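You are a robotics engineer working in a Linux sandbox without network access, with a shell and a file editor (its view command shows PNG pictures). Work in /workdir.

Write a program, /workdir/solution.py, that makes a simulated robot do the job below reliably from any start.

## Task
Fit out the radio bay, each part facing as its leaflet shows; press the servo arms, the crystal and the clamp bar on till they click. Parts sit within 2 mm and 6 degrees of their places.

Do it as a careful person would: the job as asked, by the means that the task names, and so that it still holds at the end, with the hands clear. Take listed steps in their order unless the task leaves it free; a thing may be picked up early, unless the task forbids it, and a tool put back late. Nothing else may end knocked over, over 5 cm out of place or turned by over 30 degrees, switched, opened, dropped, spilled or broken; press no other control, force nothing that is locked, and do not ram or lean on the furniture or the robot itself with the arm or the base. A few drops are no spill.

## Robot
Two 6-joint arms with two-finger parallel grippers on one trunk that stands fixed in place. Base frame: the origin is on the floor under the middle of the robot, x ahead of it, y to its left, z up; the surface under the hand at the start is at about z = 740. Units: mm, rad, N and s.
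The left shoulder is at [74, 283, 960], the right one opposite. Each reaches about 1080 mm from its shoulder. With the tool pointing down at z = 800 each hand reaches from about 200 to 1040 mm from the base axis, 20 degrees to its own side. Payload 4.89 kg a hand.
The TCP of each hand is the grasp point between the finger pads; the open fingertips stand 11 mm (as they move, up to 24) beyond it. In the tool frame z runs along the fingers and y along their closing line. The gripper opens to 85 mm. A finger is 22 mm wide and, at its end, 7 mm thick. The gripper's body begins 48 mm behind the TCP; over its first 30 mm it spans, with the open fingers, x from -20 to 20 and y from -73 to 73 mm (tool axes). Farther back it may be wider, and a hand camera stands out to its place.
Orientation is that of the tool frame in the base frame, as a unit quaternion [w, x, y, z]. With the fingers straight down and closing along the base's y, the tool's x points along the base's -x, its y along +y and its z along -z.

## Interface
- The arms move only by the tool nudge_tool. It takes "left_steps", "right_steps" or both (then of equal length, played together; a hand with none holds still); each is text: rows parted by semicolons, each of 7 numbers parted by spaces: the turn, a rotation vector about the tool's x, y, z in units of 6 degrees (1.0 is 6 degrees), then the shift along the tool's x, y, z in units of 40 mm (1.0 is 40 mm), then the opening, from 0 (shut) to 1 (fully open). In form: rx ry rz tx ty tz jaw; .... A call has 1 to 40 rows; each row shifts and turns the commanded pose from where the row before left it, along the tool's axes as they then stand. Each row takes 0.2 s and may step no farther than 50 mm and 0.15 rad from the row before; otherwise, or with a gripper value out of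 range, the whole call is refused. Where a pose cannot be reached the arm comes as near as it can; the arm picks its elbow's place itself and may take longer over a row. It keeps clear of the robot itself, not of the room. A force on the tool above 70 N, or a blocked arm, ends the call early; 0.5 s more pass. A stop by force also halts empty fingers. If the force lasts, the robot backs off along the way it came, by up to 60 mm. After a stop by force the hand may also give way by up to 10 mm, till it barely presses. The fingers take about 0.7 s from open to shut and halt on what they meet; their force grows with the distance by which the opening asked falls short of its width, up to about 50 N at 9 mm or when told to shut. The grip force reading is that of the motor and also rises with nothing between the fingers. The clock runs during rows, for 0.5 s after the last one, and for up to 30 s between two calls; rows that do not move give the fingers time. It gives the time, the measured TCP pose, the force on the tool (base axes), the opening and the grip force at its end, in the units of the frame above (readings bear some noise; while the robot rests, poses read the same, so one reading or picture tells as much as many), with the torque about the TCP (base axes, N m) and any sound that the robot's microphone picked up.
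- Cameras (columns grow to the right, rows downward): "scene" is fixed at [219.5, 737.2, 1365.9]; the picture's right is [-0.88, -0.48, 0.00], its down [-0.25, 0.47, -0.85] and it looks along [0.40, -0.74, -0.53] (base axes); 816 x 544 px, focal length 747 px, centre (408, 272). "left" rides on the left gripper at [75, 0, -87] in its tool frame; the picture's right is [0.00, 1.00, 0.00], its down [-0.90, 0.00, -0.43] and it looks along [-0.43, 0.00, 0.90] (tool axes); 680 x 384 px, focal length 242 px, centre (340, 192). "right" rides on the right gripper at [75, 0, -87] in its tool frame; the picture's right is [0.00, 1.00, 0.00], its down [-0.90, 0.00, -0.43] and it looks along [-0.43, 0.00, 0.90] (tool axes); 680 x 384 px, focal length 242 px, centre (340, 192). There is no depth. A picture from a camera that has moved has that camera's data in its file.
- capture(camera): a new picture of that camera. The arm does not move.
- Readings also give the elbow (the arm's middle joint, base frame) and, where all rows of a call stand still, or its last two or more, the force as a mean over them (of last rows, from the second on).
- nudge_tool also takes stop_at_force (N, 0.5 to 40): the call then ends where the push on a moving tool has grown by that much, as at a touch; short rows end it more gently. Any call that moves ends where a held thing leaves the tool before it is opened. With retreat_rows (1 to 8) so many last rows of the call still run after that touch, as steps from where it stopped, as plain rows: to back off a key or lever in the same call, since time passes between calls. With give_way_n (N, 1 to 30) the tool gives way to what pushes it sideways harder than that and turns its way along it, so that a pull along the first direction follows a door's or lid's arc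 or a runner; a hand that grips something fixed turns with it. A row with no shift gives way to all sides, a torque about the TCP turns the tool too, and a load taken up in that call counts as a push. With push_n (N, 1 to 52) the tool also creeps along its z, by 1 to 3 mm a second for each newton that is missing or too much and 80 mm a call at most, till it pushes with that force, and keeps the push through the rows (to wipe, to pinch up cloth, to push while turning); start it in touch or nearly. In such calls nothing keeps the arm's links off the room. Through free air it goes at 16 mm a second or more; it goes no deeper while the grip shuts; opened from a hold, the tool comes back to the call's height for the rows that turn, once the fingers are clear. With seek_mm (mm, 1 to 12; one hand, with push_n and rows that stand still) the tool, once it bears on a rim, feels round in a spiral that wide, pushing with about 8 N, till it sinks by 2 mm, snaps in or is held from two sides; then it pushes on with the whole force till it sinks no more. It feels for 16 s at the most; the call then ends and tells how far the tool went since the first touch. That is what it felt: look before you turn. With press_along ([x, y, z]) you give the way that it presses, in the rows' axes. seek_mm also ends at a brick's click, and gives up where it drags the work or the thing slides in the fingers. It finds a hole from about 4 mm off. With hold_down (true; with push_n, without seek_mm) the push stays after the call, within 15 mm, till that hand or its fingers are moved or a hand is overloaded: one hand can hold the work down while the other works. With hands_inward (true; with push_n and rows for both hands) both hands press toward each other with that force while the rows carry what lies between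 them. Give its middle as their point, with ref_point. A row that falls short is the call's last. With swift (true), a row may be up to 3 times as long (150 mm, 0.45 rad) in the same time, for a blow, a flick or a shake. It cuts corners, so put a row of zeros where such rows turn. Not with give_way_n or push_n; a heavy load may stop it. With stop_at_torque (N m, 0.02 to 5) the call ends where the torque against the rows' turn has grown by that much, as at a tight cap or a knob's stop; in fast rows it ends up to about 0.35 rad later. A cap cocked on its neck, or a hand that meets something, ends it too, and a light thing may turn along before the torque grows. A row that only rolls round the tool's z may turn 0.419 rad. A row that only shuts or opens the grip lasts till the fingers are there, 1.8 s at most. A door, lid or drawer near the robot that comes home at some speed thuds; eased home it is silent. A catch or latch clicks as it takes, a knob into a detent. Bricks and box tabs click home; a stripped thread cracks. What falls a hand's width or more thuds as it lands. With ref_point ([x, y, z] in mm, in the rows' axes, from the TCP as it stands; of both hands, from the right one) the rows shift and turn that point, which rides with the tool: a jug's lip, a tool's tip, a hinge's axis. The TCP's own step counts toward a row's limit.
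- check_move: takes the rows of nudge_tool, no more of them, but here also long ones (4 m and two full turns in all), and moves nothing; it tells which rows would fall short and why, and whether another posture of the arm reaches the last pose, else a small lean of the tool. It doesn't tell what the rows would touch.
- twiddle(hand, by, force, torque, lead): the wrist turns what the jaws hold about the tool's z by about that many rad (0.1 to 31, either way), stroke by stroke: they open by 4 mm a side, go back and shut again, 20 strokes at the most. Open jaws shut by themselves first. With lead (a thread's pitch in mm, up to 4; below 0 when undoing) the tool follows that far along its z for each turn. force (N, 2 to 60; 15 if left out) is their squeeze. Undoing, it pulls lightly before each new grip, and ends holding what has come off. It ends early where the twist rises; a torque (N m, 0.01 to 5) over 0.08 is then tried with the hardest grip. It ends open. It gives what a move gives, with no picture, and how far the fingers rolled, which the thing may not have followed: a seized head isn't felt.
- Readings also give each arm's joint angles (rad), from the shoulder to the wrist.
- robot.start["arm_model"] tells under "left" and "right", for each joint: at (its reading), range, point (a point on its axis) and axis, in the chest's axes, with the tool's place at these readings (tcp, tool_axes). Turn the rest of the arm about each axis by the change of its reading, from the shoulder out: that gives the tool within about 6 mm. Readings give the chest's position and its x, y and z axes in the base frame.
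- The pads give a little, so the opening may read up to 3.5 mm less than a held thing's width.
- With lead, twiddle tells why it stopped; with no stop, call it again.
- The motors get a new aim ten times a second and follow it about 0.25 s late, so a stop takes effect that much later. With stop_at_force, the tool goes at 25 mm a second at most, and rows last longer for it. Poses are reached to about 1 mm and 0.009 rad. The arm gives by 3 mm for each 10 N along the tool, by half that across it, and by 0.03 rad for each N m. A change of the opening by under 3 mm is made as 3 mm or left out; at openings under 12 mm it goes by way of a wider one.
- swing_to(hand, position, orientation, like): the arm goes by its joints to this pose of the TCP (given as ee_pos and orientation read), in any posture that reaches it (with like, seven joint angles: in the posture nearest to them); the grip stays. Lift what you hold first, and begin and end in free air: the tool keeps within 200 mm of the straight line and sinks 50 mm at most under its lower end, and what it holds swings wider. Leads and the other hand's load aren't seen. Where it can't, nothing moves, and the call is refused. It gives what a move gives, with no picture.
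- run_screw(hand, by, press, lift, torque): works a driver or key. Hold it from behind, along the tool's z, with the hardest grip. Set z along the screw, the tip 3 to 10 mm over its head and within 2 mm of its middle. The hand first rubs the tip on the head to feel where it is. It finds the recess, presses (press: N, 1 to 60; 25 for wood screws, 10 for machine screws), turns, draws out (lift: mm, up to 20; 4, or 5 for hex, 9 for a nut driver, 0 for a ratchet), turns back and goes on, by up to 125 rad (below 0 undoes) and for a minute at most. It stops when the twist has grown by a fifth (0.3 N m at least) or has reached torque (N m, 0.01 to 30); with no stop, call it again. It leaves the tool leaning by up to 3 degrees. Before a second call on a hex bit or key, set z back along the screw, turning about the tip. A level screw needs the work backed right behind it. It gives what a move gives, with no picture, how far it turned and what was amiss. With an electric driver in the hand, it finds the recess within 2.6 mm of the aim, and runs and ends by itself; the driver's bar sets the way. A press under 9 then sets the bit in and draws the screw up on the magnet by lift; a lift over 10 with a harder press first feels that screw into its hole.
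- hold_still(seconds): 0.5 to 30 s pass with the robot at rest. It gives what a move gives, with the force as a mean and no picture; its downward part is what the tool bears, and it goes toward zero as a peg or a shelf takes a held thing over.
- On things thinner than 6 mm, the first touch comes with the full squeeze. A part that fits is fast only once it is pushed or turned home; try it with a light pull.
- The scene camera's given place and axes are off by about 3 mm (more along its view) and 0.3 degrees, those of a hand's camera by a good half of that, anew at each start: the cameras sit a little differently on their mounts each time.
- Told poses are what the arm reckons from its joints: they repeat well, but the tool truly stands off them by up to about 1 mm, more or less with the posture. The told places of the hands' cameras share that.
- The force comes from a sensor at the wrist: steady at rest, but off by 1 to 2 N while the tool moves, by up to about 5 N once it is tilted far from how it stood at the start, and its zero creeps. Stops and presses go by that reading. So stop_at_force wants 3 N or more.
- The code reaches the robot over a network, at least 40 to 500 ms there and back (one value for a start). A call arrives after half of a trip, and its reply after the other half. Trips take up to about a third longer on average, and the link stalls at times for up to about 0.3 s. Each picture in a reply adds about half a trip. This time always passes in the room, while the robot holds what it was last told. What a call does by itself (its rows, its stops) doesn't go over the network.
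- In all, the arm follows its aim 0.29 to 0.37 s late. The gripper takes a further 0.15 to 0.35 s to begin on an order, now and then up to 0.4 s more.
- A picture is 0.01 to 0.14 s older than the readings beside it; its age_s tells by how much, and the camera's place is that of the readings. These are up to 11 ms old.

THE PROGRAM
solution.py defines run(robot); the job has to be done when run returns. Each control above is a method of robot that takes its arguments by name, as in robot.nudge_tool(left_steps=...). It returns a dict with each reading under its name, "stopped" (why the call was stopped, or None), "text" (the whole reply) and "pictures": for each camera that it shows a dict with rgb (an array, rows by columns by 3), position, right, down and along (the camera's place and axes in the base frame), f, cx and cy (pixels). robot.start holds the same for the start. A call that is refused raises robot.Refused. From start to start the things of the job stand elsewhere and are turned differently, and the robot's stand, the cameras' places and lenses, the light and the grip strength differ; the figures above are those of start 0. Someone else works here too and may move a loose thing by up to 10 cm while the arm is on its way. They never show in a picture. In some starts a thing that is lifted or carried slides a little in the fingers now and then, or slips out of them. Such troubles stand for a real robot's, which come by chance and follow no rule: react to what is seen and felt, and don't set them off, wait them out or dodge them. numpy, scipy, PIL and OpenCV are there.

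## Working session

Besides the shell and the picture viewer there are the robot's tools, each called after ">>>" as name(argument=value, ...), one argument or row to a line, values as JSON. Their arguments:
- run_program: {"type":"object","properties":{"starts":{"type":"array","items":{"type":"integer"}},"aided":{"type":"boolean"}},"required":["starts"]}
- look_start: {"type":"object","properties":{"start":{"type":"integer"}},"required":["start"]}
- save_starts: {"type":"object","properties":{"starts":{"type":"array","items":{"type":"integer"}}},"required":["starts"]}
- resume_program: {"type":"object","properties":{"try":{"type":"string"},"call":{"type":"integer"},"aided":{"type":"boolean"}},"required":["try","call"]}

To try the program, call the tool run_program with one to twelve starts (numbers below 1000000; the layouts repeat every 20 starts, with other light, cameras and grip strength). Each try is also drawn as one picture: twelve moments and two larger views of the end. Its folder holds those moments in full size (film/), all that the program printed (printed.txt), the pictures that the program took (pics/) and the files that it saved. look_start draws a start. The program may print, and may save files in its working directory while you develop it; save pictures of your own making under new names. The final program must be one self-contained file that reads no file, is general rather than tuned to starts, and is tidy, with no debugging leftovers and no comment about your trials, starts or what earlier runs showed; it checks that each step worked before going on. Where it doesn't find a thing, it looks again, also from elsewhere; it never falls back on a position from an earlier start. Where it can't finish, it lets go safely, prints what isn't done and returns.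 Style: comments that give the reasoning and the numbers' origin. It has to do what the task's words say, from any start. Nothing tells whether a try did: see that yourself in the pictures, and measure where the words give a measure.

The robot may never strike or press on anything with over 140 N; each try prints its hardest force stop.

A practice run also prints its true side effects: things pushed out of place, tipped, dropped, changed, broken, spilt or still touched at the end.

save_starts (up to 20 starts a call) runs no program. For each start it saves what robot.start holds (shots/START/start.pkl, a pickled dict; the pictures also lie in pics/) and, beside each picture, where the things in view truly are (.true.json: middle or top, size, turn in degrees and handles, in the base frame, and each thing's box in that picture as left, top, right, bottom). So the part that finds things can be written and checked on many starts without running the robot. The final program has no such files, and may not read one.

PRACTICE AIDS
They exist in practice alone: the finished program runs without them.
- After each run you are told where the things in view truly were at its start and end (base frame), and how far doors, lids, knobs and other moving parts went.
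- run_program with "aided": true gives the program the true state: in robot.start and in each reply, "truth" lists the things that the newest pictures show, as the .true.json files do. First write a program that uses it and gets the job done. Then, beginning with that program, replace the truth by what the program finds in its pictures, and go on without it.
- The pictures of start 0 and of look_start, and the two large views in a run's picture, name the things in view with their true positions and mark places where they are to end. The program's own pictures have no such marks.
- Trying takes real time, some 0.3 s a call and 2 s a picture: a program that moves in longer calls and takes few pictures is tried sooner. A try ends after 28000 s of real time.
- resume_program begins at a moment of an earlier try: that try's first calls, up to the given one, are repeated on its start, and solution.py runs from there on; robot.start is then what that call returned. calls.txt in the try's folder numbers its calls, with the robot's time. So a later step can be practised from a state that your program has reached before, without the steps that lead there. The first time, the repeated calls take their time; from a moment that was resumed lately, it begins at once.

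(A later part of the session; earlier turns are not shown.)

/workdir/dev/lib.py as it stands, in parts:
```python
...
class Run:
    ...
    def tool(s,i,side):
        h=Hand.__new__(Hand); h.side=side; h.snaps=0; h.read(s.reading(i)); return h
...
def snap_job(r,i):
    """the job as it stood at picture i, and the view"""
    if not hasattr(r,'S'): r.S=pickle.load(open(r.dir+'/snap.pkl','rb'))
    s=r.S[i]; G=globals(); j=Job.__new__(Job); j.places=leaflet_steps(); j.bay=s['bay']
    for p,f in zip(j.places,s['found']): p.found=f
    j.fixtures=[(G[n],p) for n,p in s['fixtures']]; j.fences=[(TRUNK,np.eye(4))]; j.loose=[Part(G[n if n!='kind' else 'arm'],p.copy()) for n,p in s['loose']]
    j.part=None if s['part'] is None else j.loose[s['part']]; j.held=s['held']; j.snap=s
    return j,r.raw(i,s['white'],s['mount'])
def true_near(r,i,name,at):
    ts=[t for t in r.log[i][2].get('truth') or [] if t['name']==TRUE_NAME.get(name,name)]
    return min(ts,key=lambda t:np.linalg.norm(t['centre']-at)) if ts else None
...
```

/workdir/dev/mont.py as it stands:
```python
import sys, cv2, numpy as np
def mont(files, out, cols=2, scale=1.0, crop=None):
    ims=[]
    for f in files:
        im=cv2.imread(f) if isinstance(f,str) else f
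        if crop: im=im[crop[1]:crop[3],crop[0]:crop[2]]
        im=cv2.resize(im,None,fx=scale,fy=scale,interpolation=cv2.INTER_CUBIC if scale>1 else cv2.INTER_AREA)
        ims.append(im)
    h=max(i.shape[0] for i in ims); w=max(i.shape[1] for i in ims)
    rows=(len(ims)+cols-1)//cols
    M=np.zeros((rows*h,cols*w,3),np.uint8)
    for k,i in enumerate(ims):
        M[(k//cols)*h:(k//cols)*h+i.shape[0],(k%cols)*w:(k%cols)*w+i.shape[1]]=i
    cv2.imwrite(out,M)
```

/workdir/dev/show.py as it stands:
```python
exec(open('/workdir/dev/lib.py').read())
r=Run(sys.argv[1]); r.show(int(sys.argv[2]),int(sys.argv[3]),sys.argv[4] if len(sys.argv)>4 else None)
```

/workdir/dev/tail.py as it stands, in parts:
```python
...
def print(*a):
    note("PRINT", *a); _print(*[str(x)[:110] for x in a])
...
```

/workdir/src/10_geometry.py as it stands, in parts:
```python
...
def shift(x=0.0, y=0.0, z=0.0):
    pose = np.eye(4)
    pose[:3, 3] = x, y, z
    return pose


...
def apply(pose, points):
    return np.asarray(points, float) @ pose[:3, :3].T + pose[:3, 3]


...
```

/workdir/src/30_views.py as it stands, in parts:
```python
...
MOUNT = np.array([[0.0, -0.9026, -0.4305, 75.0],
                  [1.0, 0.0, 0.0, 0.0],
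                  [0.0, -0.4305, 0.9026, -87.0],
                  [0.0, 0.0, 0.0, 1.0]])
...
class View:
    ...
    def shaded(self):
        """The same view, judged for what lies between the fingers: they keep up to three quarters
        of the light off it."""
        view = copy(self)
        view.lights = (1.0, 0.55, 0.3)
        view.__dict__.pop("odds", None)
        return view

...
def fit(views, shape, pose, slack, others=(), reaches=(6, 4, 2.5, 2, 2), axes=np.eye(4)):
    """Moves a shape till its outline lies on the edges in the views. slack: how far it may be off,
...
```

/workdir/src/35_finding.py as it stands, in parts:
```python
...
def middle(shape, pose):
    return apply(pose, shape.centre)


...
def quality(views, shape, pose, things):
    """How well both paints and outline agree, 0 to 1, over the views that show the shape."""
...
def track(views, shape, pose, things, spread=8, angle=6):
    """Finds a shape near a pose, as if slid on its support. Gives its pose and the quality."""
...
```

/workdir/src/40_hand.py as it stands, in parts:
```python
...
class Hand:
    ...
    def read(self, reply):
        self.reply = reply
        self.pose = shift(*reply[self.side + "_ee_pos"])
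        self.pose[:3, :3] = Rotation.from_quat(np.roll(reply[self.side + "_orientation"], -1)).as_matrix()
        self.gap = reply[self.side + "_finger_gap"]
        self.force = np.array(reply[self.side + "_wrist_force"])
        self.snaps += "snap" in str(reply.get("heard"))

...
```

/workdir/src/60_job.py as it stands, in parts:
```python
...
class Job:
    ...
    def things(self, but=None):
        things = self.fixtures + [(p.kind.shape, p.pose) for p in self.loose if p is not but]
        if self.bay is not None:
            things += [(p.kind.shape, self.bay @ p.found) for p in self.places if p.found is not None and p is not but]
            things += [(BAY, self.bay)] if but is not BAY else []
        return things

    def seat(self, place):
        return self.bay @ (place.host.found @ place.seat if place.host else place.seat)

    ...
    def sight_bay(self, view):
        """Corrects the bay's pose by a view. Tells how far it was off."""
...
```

```bash
cd /workdir && for t in 202 203 205 206 208 209 210; do echo == $t; grep -E " (place|pushed .* True|lowered|sought) ?" runs/012_start$t/notes.txt | awk '{ if ($3=="lowered"||$3=="sought") printf "%s %s ", substr($3,1,3),$4; else if ($3=="pushed") printf "click@%s ",$4; else {$1="";$2="";$3=""; print} }' | head -11 | cut -c1-110; done
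```

```text
== 202
low 0.43    servo 0.66 [-0.01 0.18 -0.5 -0.78 -0.02 0.33]
low 0.69    servo 0.66 [-0.06 0.24 -0.76 0.99 0.03 0.42]
low 23.19 sou 0.09    servo 0.67 [ 0.08 0.09 -0.6 -0.8 -0.15 0.91]
low 1.97 click@30    servo arm 0.55 [-0.01 -0.27 0.26 0.23 0.08 -2.53]
low 0.69 click@30    servo arm 0.36 [-0.02 -0.08 0.25 -0.01 -0.11 -9.97]
low -1.98 
== 203
low 0.17    servo 0.72 [ 0.1 -0.13 -0.49 0.52 0.05 -0.24]
low 0.44    servo 0.75 [ 0.02 -0.35 -0.6 0.6 -0.09 -0.06]
low -0.06    servo 0.76 [-0.19 -0.2 -0.53 -0.82 0.02 0.09]
low 1.16 click@30    servo arm 0.65 [ 0.19 0.63 0.5 -0.1 0.14 0.15]
low 1.21 click@17    servo arm 0.63 [-0.34 0.4 0.26 -0.25 -0.09 -0.4 ]
low 1.31 click@30    servo arm 0.73 [ 0.15 -0.06 0.41 0.23 -0.06 -0.55]
low 1.18    receiver 0.71 [-0.1 -0.14 0.19 -0.86 0.05 0.23]
low 0.95 click@30    crystal 0.80 [-0.01 0.21 0.05 0.01 -0.01 -0.27]
low 0.25    pack 0.86 [-0.2 -0.26 1.63 0.03 0.14 -0.64]
low 1.35 click@17    clamp bar 0.91 [-0.09 0.02 -0.11 -0.62 0. 0.07]
== 205
low 23.05 sou 0.25    servo 0.80 [-0.04 -0.21 -0.08 -0.71 0.02 -0.61]
low 0.05    servo 0.72 [-0.07 0.07 -0.32 -0.54 0.17 -0.2 ]
low 0.69    servo 0.78 [-0.05 -0.02 -0.3 -0.65 -0.04 0.28]
low 1.44 click@17    servo arm 0.45 [ 0.02 -0.17 0.17 0.06 0.13 -0.27]
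low 1.35 click@30    servo arm 0.39 [ 0.4 0.6 0.5 -0.16 0.15 0.5 ]
low 1.23 click@22    servo arm 0.49 [-0.19 -0.17 0.28 0.12 -0.15 0.07]
low 0.19    receiver 0.65 [-0.12 -0.12 -0.25 -0.69 -0.06 0.2 ]
low -1.06    crystal 0.00 [ 0.01 0.01 -0. -0. 0. 0. ]
== 206
low 0.34    servo 0.76 [ 0.24 0.08 -0.22 -0.63 -0.03 -0.13]
low 0.12    servo 0.75 [-0.04 -0.14 -0.65 0.69 0.07 -0.07]
low 1.09    servo 0.78 [ 0.01 -0.1 -0.1 -0.57 -0.03 -0.04]
low 1.46 click@22    servo arm 0.80 [-0. -0.24 0.04 -0.05 0.05 -0.07]
low 1.71 click@17    servo arm 0.78 [ 0.09 -0.24 0.22 0.18 -0.01 0.29]
low 1.48 click@22    servo arm 0.72 [ 0.14 -0.11 0.15 0.07 0.03 0.09]
low 0.35    receiver 0.80 [-0.44 0.03 0.2 -0.12 -0.09 -0.17]
low 1.31 click@30    crystal 0.74 [ 0.7 0.37 0.24 0.05 -0.1 -0.3 ]
low 0.98    pack 0.89 [-0.38 -0.53 1.54 0.01 -0.04 0.26]
low 1.33 click@22    clamp bar 0.91 [-0.07 -0.05 -0.07 -0.61 0.02 0.05]
== 208
low 0.71    servo 0.71 [ 0.02 -0.01 -0.34 -0.71 -0.01 -0.05]
low 0.49    servo 0.76 [-0.03 -0.18 -0.47 0.33 0.14 -0.16]
low 1.45    servo 0.69 [-0.17 -0.07 -0.43 -0.93 0.02 -0.3 ]
low 5.41 sou 3.01 low 5.43 sou 2.03 click@12    servo arm 0.72 [ 0.39 -0.61 0.01 0.15 0.09 0.47]
low 0.96 click@30    servo arm 0.70 [-0.34 0.04 0.32 -0.11 -0.07 -0.33]
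low 2.04 click@22    servo arm 0.76 [ 0.2 -0.25 0.22 0.22 0.05 -0.06]
low 0.47    receiver 0.77 [-0.41 -0.19 0.25 -0.58 -0.05 0.1 ]
low 0.92 click@22    crystal 0.73 [ 0.1 0.27 -0.02 0.07 -0.15 -0.69]
low 5.34 sou 0.73    pack 0.89 [ 0.35 -0.87 1.22 -0.01 0.03 -0.56]
low 3.89 sou 3.80 low 1.77    clamp bar 0.93 [-0.05 0.14 0.03 -0.69 0.02 -0.21]
== 209
low 0.66    servo 0.75 [ 0.19 0.15 -0.14 -0.56 0.06 0.16]
low 0.34    servo 0.76 [-0.16 -0.56 -0.47 0.26 -0.11 0.26]
low 0.51    servo 0.76 [-0.08 -0.06 -0.38 -0.81 -0. -0.08]
low 1.45 click@22    servo arm 0.70 [ 0.16 -0.34 0.14 0.09 0.12 0.19]
low 1.67 click@22    servo arm 0.73 [ 0.19 -0.29 0.22 0.15 0.07 -0.22]
low 2.33 click@22    servo arm 0.67 [ 0.22 -0.36 0.19 0.23 0.11 0.3 ]
low 0.75    receiver 0.68 [ 0.13 -0.16 0.19 -0.65 -0.13 0.32]
low 10.21 sou 5.75 low 0.85    crystal 0.66 [-0.01 -0.28 0.23 0.06 0.03 0.12]
low 1.54    pack 0.83 [ 0.26 -0.62 1.59 0.01 0.16 -0.3 ]
low 1.77 click@17    clamp bar 0.92 [-0.06 -0.01 0.5 -0.09 0.01 -0.04]
== 210
low -0.20    servo 0.75 [-0.13 0.21 -0.81 0.72 0.23 0.13]
low 0.28    servo 0.73 [ 0.02 0.24 -0.54 -0.77 -0.02 -0.05]
low -0.41    servo 0.74 [-0.37 -0.34 -0.83 0.64 0.21 0.14]
low 1.42 click@22    servo arm 0.53 [ 0.16 -0. 0.35 -0.25 -0.05 0.2 ]
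low 1.54 click@17    servo arm 0.64 [-0.2 -0.46 0.24 0.28 0.01 0.1 ]
low 1.29 click@22    servo arm 0.62 [ 0.63 0.26 0.26 -0.24 0.06 0.4 ]
low 0.25    receiver 0.77 [ 0.44 -0.04 -0.18 1.52 -0.01 0.25]
low -2.19 
```

```bash
cd /workdir && cat > /tmp/p.py <<'E'
exec(open('/workdir/dev/lib.py').read())
np.set_printoptions(precision=2,suppress=True)
A={}
for tag in ('start203','start206','start208','start209'):
    r=Run(tag); i=[k for k,l in enumerate(r.log) if l[0]=='capture'][-1]; T=r.log[i][2]['truth']
    print([(t['name'][-6:],t['centre'][2],t['foot_top_z']) for t in T if t['centre'][2]>770 and t['centre'][2]<830 and 'arm' not in t['name']][:9])
    snap_job(r,i)
    for i,s in r.S.items():
        if s['by']=='take' and s['part'] is None:
            j,v=snap_job(r,i); l=[l for l in r.notes if l.startswith('#%d '%i) and ' sight ' in l][0]; name=l.split(' sight ')[1].split(' [')[0]
            p=min([p for p in j.loose if p.kind.name==name],key=lambda p:np.linalg.norm(p.pose[:2,3]-v.tool[:2,3])); th=j.things(p); sh=p.kind.shape
            pose,q=track([v],sh,p.pose,th); vs=v.shaded()
            gone=track([v],sh,shift(*(v.tool[:3,1]*-9+v.tool[:3,0]*45))@p.pose,th+[(sh,p.pose)])[0]
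            A.setdefault(name,[]).append((q,quality([vs],sh,pose,th),quality([v],sh,gone,th),quality([vs],sh,gone,th)))
for k,a in A.items(): print(k,np.min(a,0)[:2],np.median(a,0),np.max(a,0)[2:])
E
python /tmp/p.py
```

```text
[('io bay', 781.0, [740.0, 823.0]), (' servo', 779.0, [757.0, 802.0]), (' servo', 779.0, [757.0, 802.0]), (' servo', 779.0, [757.0, 802.0]), ('ceiver', 792.0, [782.0, 801.0]), ('r pack', 796.0, [782.0, 811.0]), ('rystal', 805.0, [793.0, 816.0]), ('mp bar', 816.0, [812.0, 820.0]), (' stand', 818.0, [740.0, 897.0])]
[('io bay', 781.0, [740.0, 823.0]), (' servo', 779.0, [757.0, 802.0]), (' servo', 779.0, [757.0, 802.0]), (' servo', 779.0, [757.0, 802.0]), ('ceiver', 792.0, [782.0, 801.0]), ('r pack', 796.0, [782.0, 811.0]), ('rystal', 805.0, [793.0, 816.0]), ('mp bar', 816.0, [812.0, 820.0])]
[('io bay', 781.0, [740.0, 823.0]), (' servo', 779.0, [757.0, 802.0]), (' servo', 779.0, [757.0, 802.0]), (' servo', 779.0, [757.0, 802.0]), ('ceiver', 792.0, [782.0, 801.0]), ('r pack', 796.0, [782.0, 811.0]), ('rystal', 805.0, [793.0, 816.0]), ('mp bar', 816.0, [812.0, 820.0])]
[('io bay', 781.0, [740.0, 823.0]), (' servo', 779.0, [757.0, 802.0]), (' servo', 779.0, [757.0, 802.0]), (' servo', 779.0, [757.0, 802.0]), ('ceiver', 792.0, [782.0, 801.0]), ('r pack', 796.0, [782.0, 811.0]), ('rystal', 805.0, [793.0, 816.0]), ('mp bar', 816.0, [812.0, 820.0])]
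servo [0.57 0.51] [0.78 0.73 0.03 0.02] [0.05 0.05]
servo arm [0.65 0.67] [0.72 0.72 0.01 0.01] [0.03 0.03]
receiver [0.71 0.77] [0.77 0.78 0.01 0.01] [0.02 0.02]
crystal [0. 0.] [0.78 0.78 0.   0.  ] [0.02 0.01]
pack [0.75 0.84] [0.9  0.91 0.13 0.12] [0.16 0.16]
clamp bar [0.91 0.91] [0.93 0.93 0.22 0.22] [0.23 0.23]
```

```bash
cd /workdir && python dev/show.py start208 246 264 "clamp" 2>&1 | cut -c1-150 | grep -v " held "; python dev/show.py start208 77 92 "servo arm" 2>&1 | cut -c1-150 | grep -v " held \| bay "
```

```text
246 r rows 3 {'stop_at_': 6} -> [699.6  25.8 855. ] F [-0.5  0.5 -1.8] gap 13.9 
247 look r true [700.0, 27.0, 832.0] yaw -82.0 tilt 1 intool [-0.01  1.17 23.  ]
       #247 617s bay [0.69] 0.95 [-0.22 -0.11  0.1  -0.    0.07  0.03]
248 r rows 3 {'stop_at_': 6} -> [699.7  25.7 852.1] F [-0.5  0.3 -1.8] gap 13.9 
249 r rows 6 {'stop_at_': 10, 'give_way': 2} -> [699.3  25.9 841.9] F [-0.4 -0.2  0. ] gap 13.9  6 (right hand): the force on the tool changed by as m
       #249 623s lowered 3.89 [-0.4 -0.2  0. ]
251 r rows 3 {} -> [699.   24.7 854.4] F [-0.3  0.3 -1.7] gap 13.9 
252 r rows 4 {} -> [699.1  24.6 862.4] F [-1.1 -0.1 -1.9] gap 13.9 
253 look r true [700.0, 26.0, 838.0] yaw -82.0 tilt 0 intool [-0.54  1.25 24.42]
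       #253 633s bay [0.67] 0.96 [ 0.45  0.05 -0.33 -0.02 -0.09 -0.07]
254 r rows 3 {'stop_at_': 6} -> [699.1  24.5 857.5] F [ 0.3 -0.7 -2.3] gap 13.9 
255 look r true [700.0, 26.0, 833.0] yaw -82.0 tilt 1 intool [ 0.03  1.44 24.52]
       #255 636s bay [0.63] 0.95 [ 0.14  0.05 -0.02  0.05 -0.02  0.04]
256 r rows 3 {'stop_at_': 6} -> [699.1  24.6 854.1] F [-0.3  0.5 -2.1] gap 13.9 
257 r rows 6 {'stop_at_': 10, 'give_way': 2} -> [698.9  25.3 841.7] F [-2.2 -0.2  6.5] gap 13.9 
       #257 642s lowered 1.77 [-2.2 -0.2  6.5]
258 r rows 4 {'push_n': 12} -> [698.9  25.4 841.6] F [-4.  -1.5 12.4] gap 13.9 
       #258 644s pushed 12 [-4.  -1.5 12.4] 841.60 False
259 r rows 4 {'push_n': 17} -> [698.8  25.6 841.5] F [-5.2 -2.1 18.2] gap 13.9 
       #259 646s pushed 17 [-5.2 -2.1 18.2] 841.50 False
260 r rows 4 {'push_n': 22} -> [698.8  25.7 841.3] F [-5.6 -2.9 21.6] gap 13.9 
       #260 648s pushed 22 [-5.6 -2.9 21.6] 841.30 False
261 r rows 1 {} -> [698.7  25.5 840.2] F [ 0.1  0.4 -1.3] gap 24.0 
       #261 650s HEARD snap
262 r rows 3 {} -> [697.1  25.1 867.4] F [ 0.   0.  -2.2] gap 24.0 
263 r rows 1 {} -> [697.   25.1 868.6] F [-0.5  0.6 -2.3] gap 60.0 
77 look r true [727.0, -80.0, 840.0] yaw -83.0 tilt 1 intool [ 0.82  0.79 21.91]
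78 r rows 3 {'stop_at_': 6} -> [728.  -80.8 833.6] F [ 0.   0.9 -0.7] gap 11.5 
79 look r true [727.0, -80.0, 812.0] yaw -83.0 tilt 0 intool [ 0.81  0.91 21.6 ]
80 r rows 3 {'stop_at_': 6} -> [728.  -80.9 830.3] F [ 0.1  0.3 -1.1] gap 11.5 
81 r rows 4 {'stop_at_': 10, 'give_way': 2} -> [728.  -80.6 828.3] F [-0.9  0.7  0.3] gap 11.5  4 (right hand): the force on the tool changed by as mu
       #81 194s lowered 5.41 [-0.9  0.7  0.3]
82 r rows 4 {'push_n': 10, 'seek_mm': 4} -> [728.1 -83.4 825.9] F [-10.1   6.5   8.1] gap 11.5 
       #82 212s sought 3.01 None
83 r rows 3 {} -> [730.9 -86.2 833.2] F [-0.3  0.2 -1.5] gap 11.5 
84 r rows 4 {} -> [727.7 -80.5 862.1] F [-0.2  0.1 -1.3] gap 11.5 
85 look r true [727.0, -80.0, 840.0] yaw -83.0 tilt 1 intool [ 0.59  0.49 22.1 ]
86 r rows 3 {'stop_at_': 6} -> [727.2 -81.1 833.5] F [-0.1  0.6 -0.6] gap 11.5 
87 look r true [726.0, -80.0, 812.0] yaw -83.0 tilt 1 intool [ 1.01  1.2  21.5 ]
88 r rows 3 {'stop_at_': 6} -> [727.7 -80.3 830.5] F [-0.6  0.4 -1.7] gap 11.5 
89 r rows 4 {'stop_at_': 10, 'give_way': 2} -> [727.8 -80.1 828.3] F [-0.8  0.7  0. ] gap 11.5  4 (right hand): the force on the tool changed by as mu
       #89 225s lowered 5.43 [-0.8  0.7  0. ]
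90 r rows 4 {'push_n': 10, 'seek_mm': 4} -> [726.1 -81.5 824.9] F [1.1 0.9 6.8] gap 11.5 
       #90 242s sought 2.03 None
91 r rows 4 {'push_n': 12} -> [726.3 -81.4 824. ] F [ 0.5  1.8 11.7] gap 11.5 
       #91 244s HEARD snap
       #91 244s pushed 12 [ 0.5  1.8 11.7] 824.00 True
```

```bash
cd /workdir && cat > /tmp/p.py <<'E'
exec(open('/workdir/dev/lib.py').read())
for tag in ('start203','start205','start206','start208','start209','start210'):
    r=Run(tag); snap_job(r,[k for k,l in enumerate(r.log) if l[0]=='capture'][1]); print(tag)
    for i,s in r.S.items():
        if s['by']=='hover':
            j,v=snap_job(r,i)
            if j.part.kind not in (arm,crystal) or abs(v.tool[2,2])<.95: continue
            place=[p for p in j.places if p.found is None][0]; host=place.host
            j.sight_bay(v); load=[(j.part.kind.shape,v.tool@j.held)]
            was=j.bay@host.found; out=''
            for vv in (v,v.shaded()):
                p,sh=fit([vv],host.kind.shape,was,[1,1,.1,.1,.1,1],j.things(host)+load,(4,2.5,2,2))
                out+=' %s sh %.2f'%(apply(p,place.seat[:3,3])[:2]-apply(was,place.seat[:3,3])[:2],sh)
            t=true_near(r,i,host.kind.name,was[:3,3]); tb=true_near(r,i,'radio bay',was[:3,3]); ta=true_near(r,i,j.part.kind.name,v.tool[:3,3])
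            e1=middle(host.kind.shape,was)[:2]-t['centre'][:2]; e2=middle(j.part.kind.shape,v.tool@j.held)[:2]-ta['centre'][:2]
            print(' ',i,r.log[i][1]['camera'][0],j.part.kind.name[:7],'z%.0f'%v.tool[2,3],out,'| est-true host',e1,'part',e2,'mount',(s['mount']-MOUNT)[:3,3] if i<85 else '')
E
python /tmp/p.py 2>&1 | cut -c1-170
```

```text
start203
  80 l servo a z862  [ 0.43 -0.11] sh 0.87 [ 0.45 -0.1 ] sh 0.79 | est-true host [-0.05  0.9 ] part [-0.5   1.11] mount [-1.75 -0.83 -0.28]
  82 l servo a z834  [ 0.44 -0.19] sh 0.93 [ 0.44 -0.18] sh 0.95 | est-true host [-0.2   0.83] part [-0.61  1.04] mount [-1.75 -0.83 -0.28]
  107 l servo a z861  [-0.02 -0.06] sh 0.94 [-0.04 -0.07] sh 0.86 | est-true host [0.28 1.16] part [0.39 1.41] mount 
  109 l servo a z834  [0.17 0.06] sh 0.93 [0.17 0.09] sh 0.89 | est-true host [0.19 1.07] part [-0.52  0.82] mount 
  128 r servo a z861  [-0.11 -0.08] sh 0.89 [-0.09 -0.08] sh 0.80 | est-true host [0.3  0.35] part [0.24 0.22] mount 
  130 r servo a z834  [-0.09 -0.15] sh 0.93 [-0.09 -0.16] sh 0.83 | est-true host [0.34 0.28] part [0.25 0.3 ] mount 
  226 l crystal z874  [0.3  0.44] sh 0.88 [0.3  0.43] sh 0.90 | est-true host [0.04 0.54] part [0.09 0.5 ] mount 
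  228 l crystal z845  [0.38 0.1 ] sh 0.89 [0.38 0.11] sh 0.90 | est-true host [0.07 0.84] part [-0.13  0.96] mount 
start205
  79 l servo a z862  [ 0.08 -0.23] sh 0.94 [ 0.08 -0.24] sh 0.95 | est-true host [-0.14  0.04] part [-0.8   0.65] mount [ 1.29  1.62 -0.16]
  81 l servo a z834  [ 0.01 -0.23] sh 0.92 [ 0.02 -0.21] sh 0.96 | est-true host [ 0.04 -0.02] part [-0.48  0.26] mount [ 1.29  1.62 -0.16]
  99 l servo a z861  [ 0.96 -0.17] sh 0.93 [ 0.96 -0.18] sh 0.93 | est-true host [-1.61  0.03] part [-0.67  0.22] mount 
  101 l servo a z834  [ 0.91 -0.16] sh 0.89 [ 0.91 -0.17] sh 0.93 | est-true host [-1.42 -0.09] part [-0.56  0.12] mount 
  127 r servo a z862  [-0.03  0.02] sh 0.88 [-0.03  0.01] sh 0.85 | est-true host [0.54 0.52] part [0.86 0.31] mount 
  129 r servo a z835  [-0.04 -0.07] sh 0.94 [-0.03 -0.06] sh 0.96 | est-true host [0.36 0.34] part [ 0.76 -0.43] mount 
  201 l crystal z838  [0.35 0.05] sh 0.82 [0.36 0.05] sh 0.82 | est-true host [-0.84 -0.67] part [-1.13  2.62] mount 
  243 l crystal z872  [0.32 0.37] sh 0.90 [0.32 0.37] sh 0.90 | est-true host [-1.23 -0.78] part [-0.91 -0.34] mount 
start206
  78 l servo a z861  [ 0.04 -0.12] sh 0.93 [ 0.03 -0.12] sh 0.92 | est-true host [ 0.04 -0.17] part [-0.33  0.2 ] mount [-0.63 -0.22 -3.11]
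  80 l servo a z834  [-0.07 -0.05] sh 0.92 [-0.07 -0.03] sh 0.95 | est-true host [-0.19  0.15] part [-0.22  0.44] mount [-0.63 -0.22 -3.11]
  99 l servo a z862  [ 0.12 -0.09] sh 0.93 [ 0.12 -0.09] sh 0.92 | est-true host [0.3  0.22] part [0.15 0.38] mount 
  101 l servo a z835  [ 0.2  -0.07] sh 0.94 [ 0.2  -0.06] sh 0.96 | est-true host [0.24 0.27] part [ 0.04 -0.5 ] mount 
  119 l servo a z862  [-0.13 -0.03] sh 0.92 [-0.13 -0.02] sh 0.90 | est-true host [-0.27 -0.12] part [-0.27 -0.42] mount 
  121 l servo a z834  [0.17 0.23] sh 0.89 [0.18 0.21] sh 0.94 | est-true host [-0.46 -0.21] part [-0.5  -0.49] mount 
  173 l crystal z872  [0.31 0.54] sh 0.88 [0.31 0.54] sh 0.88 | est-true host [-0.4  -0.71] part [-0.68 -0.22] mount 
  175 l crystal z844  [0.38 0.1 ] sh 0.87 [0.38 0.1 ] sh 0.87 | est-true host [-0.27 -0.77] part [ 0.23 -0.48] mount 
start208
  77 r servo a z862  [ 0.13 -0.07] sh 0.89 [ 0.13 -0.07] sh 0.81 | est-true host [ 0.75 -1.05] part [ 0.37 -0.72] mount [ 1.91 -0.25 -3.32]
  79 r servo a z834  [ 0.03 -0.1 ] sh 0.95 [ 0.03 -0.08] sh 0.92 | est-true host [ 0.84 -1.01] part [ 0.39 -0.89] mount [ 1.91 -0.25 -3.32]
  85 r servo a z862  [ 0.09 -0.18] sh 0.91 [ 0.1  -0.18] sh 0.87 | est-true host [ 0.54 -0.03] part [ 0.05 -0.6 ] mount 
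  87 r servo a z834  [ 0.1  -0.27] sh 0.94 [ 0.1  -0.26] sh 0.94 | est-true host [ 0.9  -0.09] part [ 0.56 -1.1 ] mount 
  106 l servo a z862  [ 0.22 -0.08] sh 0.95 [ 0.23 -0.08] sh 0.90 | est-true host [0.33 0.04] part [ 0.77 -0.6 ] mount 
  108 l servo a z835  [ 0.23 -0.04] sh 0.92 [ 0.23 -0.03] sh 0.93 | est-true host [0.07 0.15] part [0.72 0.5 ] mount 
  134 r servo a z862  [-0.07  0.14] sh 0.90 [-0.04  0.15] sh 0.84 | est-true host [ 0.38 -0.69] part [ 0.57 -0.61] mount 
  136 r servo a z834  [-0.01  0.1 ] sh 0.89 [-0.01  0.1 ] sh 0.88 | est-true host [ 0.1  -0.43] part [ 0.12 -0.47] mount 
  204 l crystal z872  [0.37 0.43] sh 0.92 [0.37 0.43] sh 0.92 | est-true host [-0.25 -1.02] part [ 0.35 -1.07] mount 
  206 l crystal z844  [0.38 0.28] sh 0.91 [0.38 0.28] sh 0.91 | est-true host [-0.3  -0.89] part [ 0.14 -0.52] mount 
start209
  78 l servo a z863  [ 0.06 -0.06] sh 0.92 [ 0.06 -0.06] sh 0.89 | est-true host [0.06 0.55] part [ 0.04 -0.23] mount [0.91 0.41 0.49]
  80 l servo a z835  [ 0.07 -0.03] sh 0.92 [ 0.07 -0.03] sh 0.92 | est-true host [0.04 0.63] part [ 0.02 -0.32] mount [0.91 0.41 0.49]
  99 l servo a z863  [0.07 0.04] sh 0.93 [0.06 0.04] sh 0.90 | est-true host [0.77 0.13] part [-0.39 -0.2 ] mount 
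  101 l servo a z835  [ 0.09 -0.08] sh 0.91 [ 0.09 -0.09] sh 0.93 | est-true host [0.41 0.4 ] part [0.27 0.02] mount 
  120 l servo a z862  [ 0.08 -0.01] sh 0.90 [ 0.09 -0.01] sh 0.88 | est-true host [1.12 0.39] part [-0.27  0.02] mount 
  122 l servo a z834  [0.08 0.1 ] sh 0.85 [0.08 0.1 ] sh 0.85 | est-true host [0.77 0.6 ] part [-0.42  0.21] mount 
  189 l crystal z872  [0.35 0.31] sh 0.90 [0.35 0.31] sh 0.90 | est-true host [-0.53 -0.3 ] part [-0.6  -0.65] mount 
  199 l crystal z840  [-0.21  0.67] sh 0.86 [-0.21  0.67] sh 0.85 | est-true host [-0.51 -1.47] part [ 0.67 -0.16] mount 
start210
  78 l servo a z862  [0.19 0.15] sh 0.94 [0.19 0.16] sh 0.85 | est-true host [ 0.47 -0.26] part [0.55 0.44] mount [ 1.09 -1.75 -0.17]
  80 l servo a z834  [0.25 0.09] sh 0.95 [0.26 0.07] sh 0.92 | est-true host [ 0.43 -0.41] part [0.86 0.21] mount [ 1.09 -1.75 -0.17]
  99 l servo a z862  [-0.07  0.04] sh 0.91 [-0.05  0.04] sh 0.85 | est-true host [ 0.6  -0.33] part [-0.01  0.37] mount 
  101 l servo a z834  [-0.22  0.02] sh 0.92 [-0.21  0.04] sh 0.90 | est-true host [ 0.6 -0.3] part [0.02 0.3 ] mount 
  119 l servo a z862  [ 0.4  -0.03] sh 0.94 [ 0.39 -0.02] sh 0.85 | est-true host [ 0.43 -0.4 ] part [ 0.37 -0.06] mount 
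  121 l servo a z834  [ 0.42 -0.09] sh 0.92 [ 0.42 -0.1 ] sh 0.84 | est-true host [ 0.21 -0.39] part [ 0.74 -0.3 ] mount 
```

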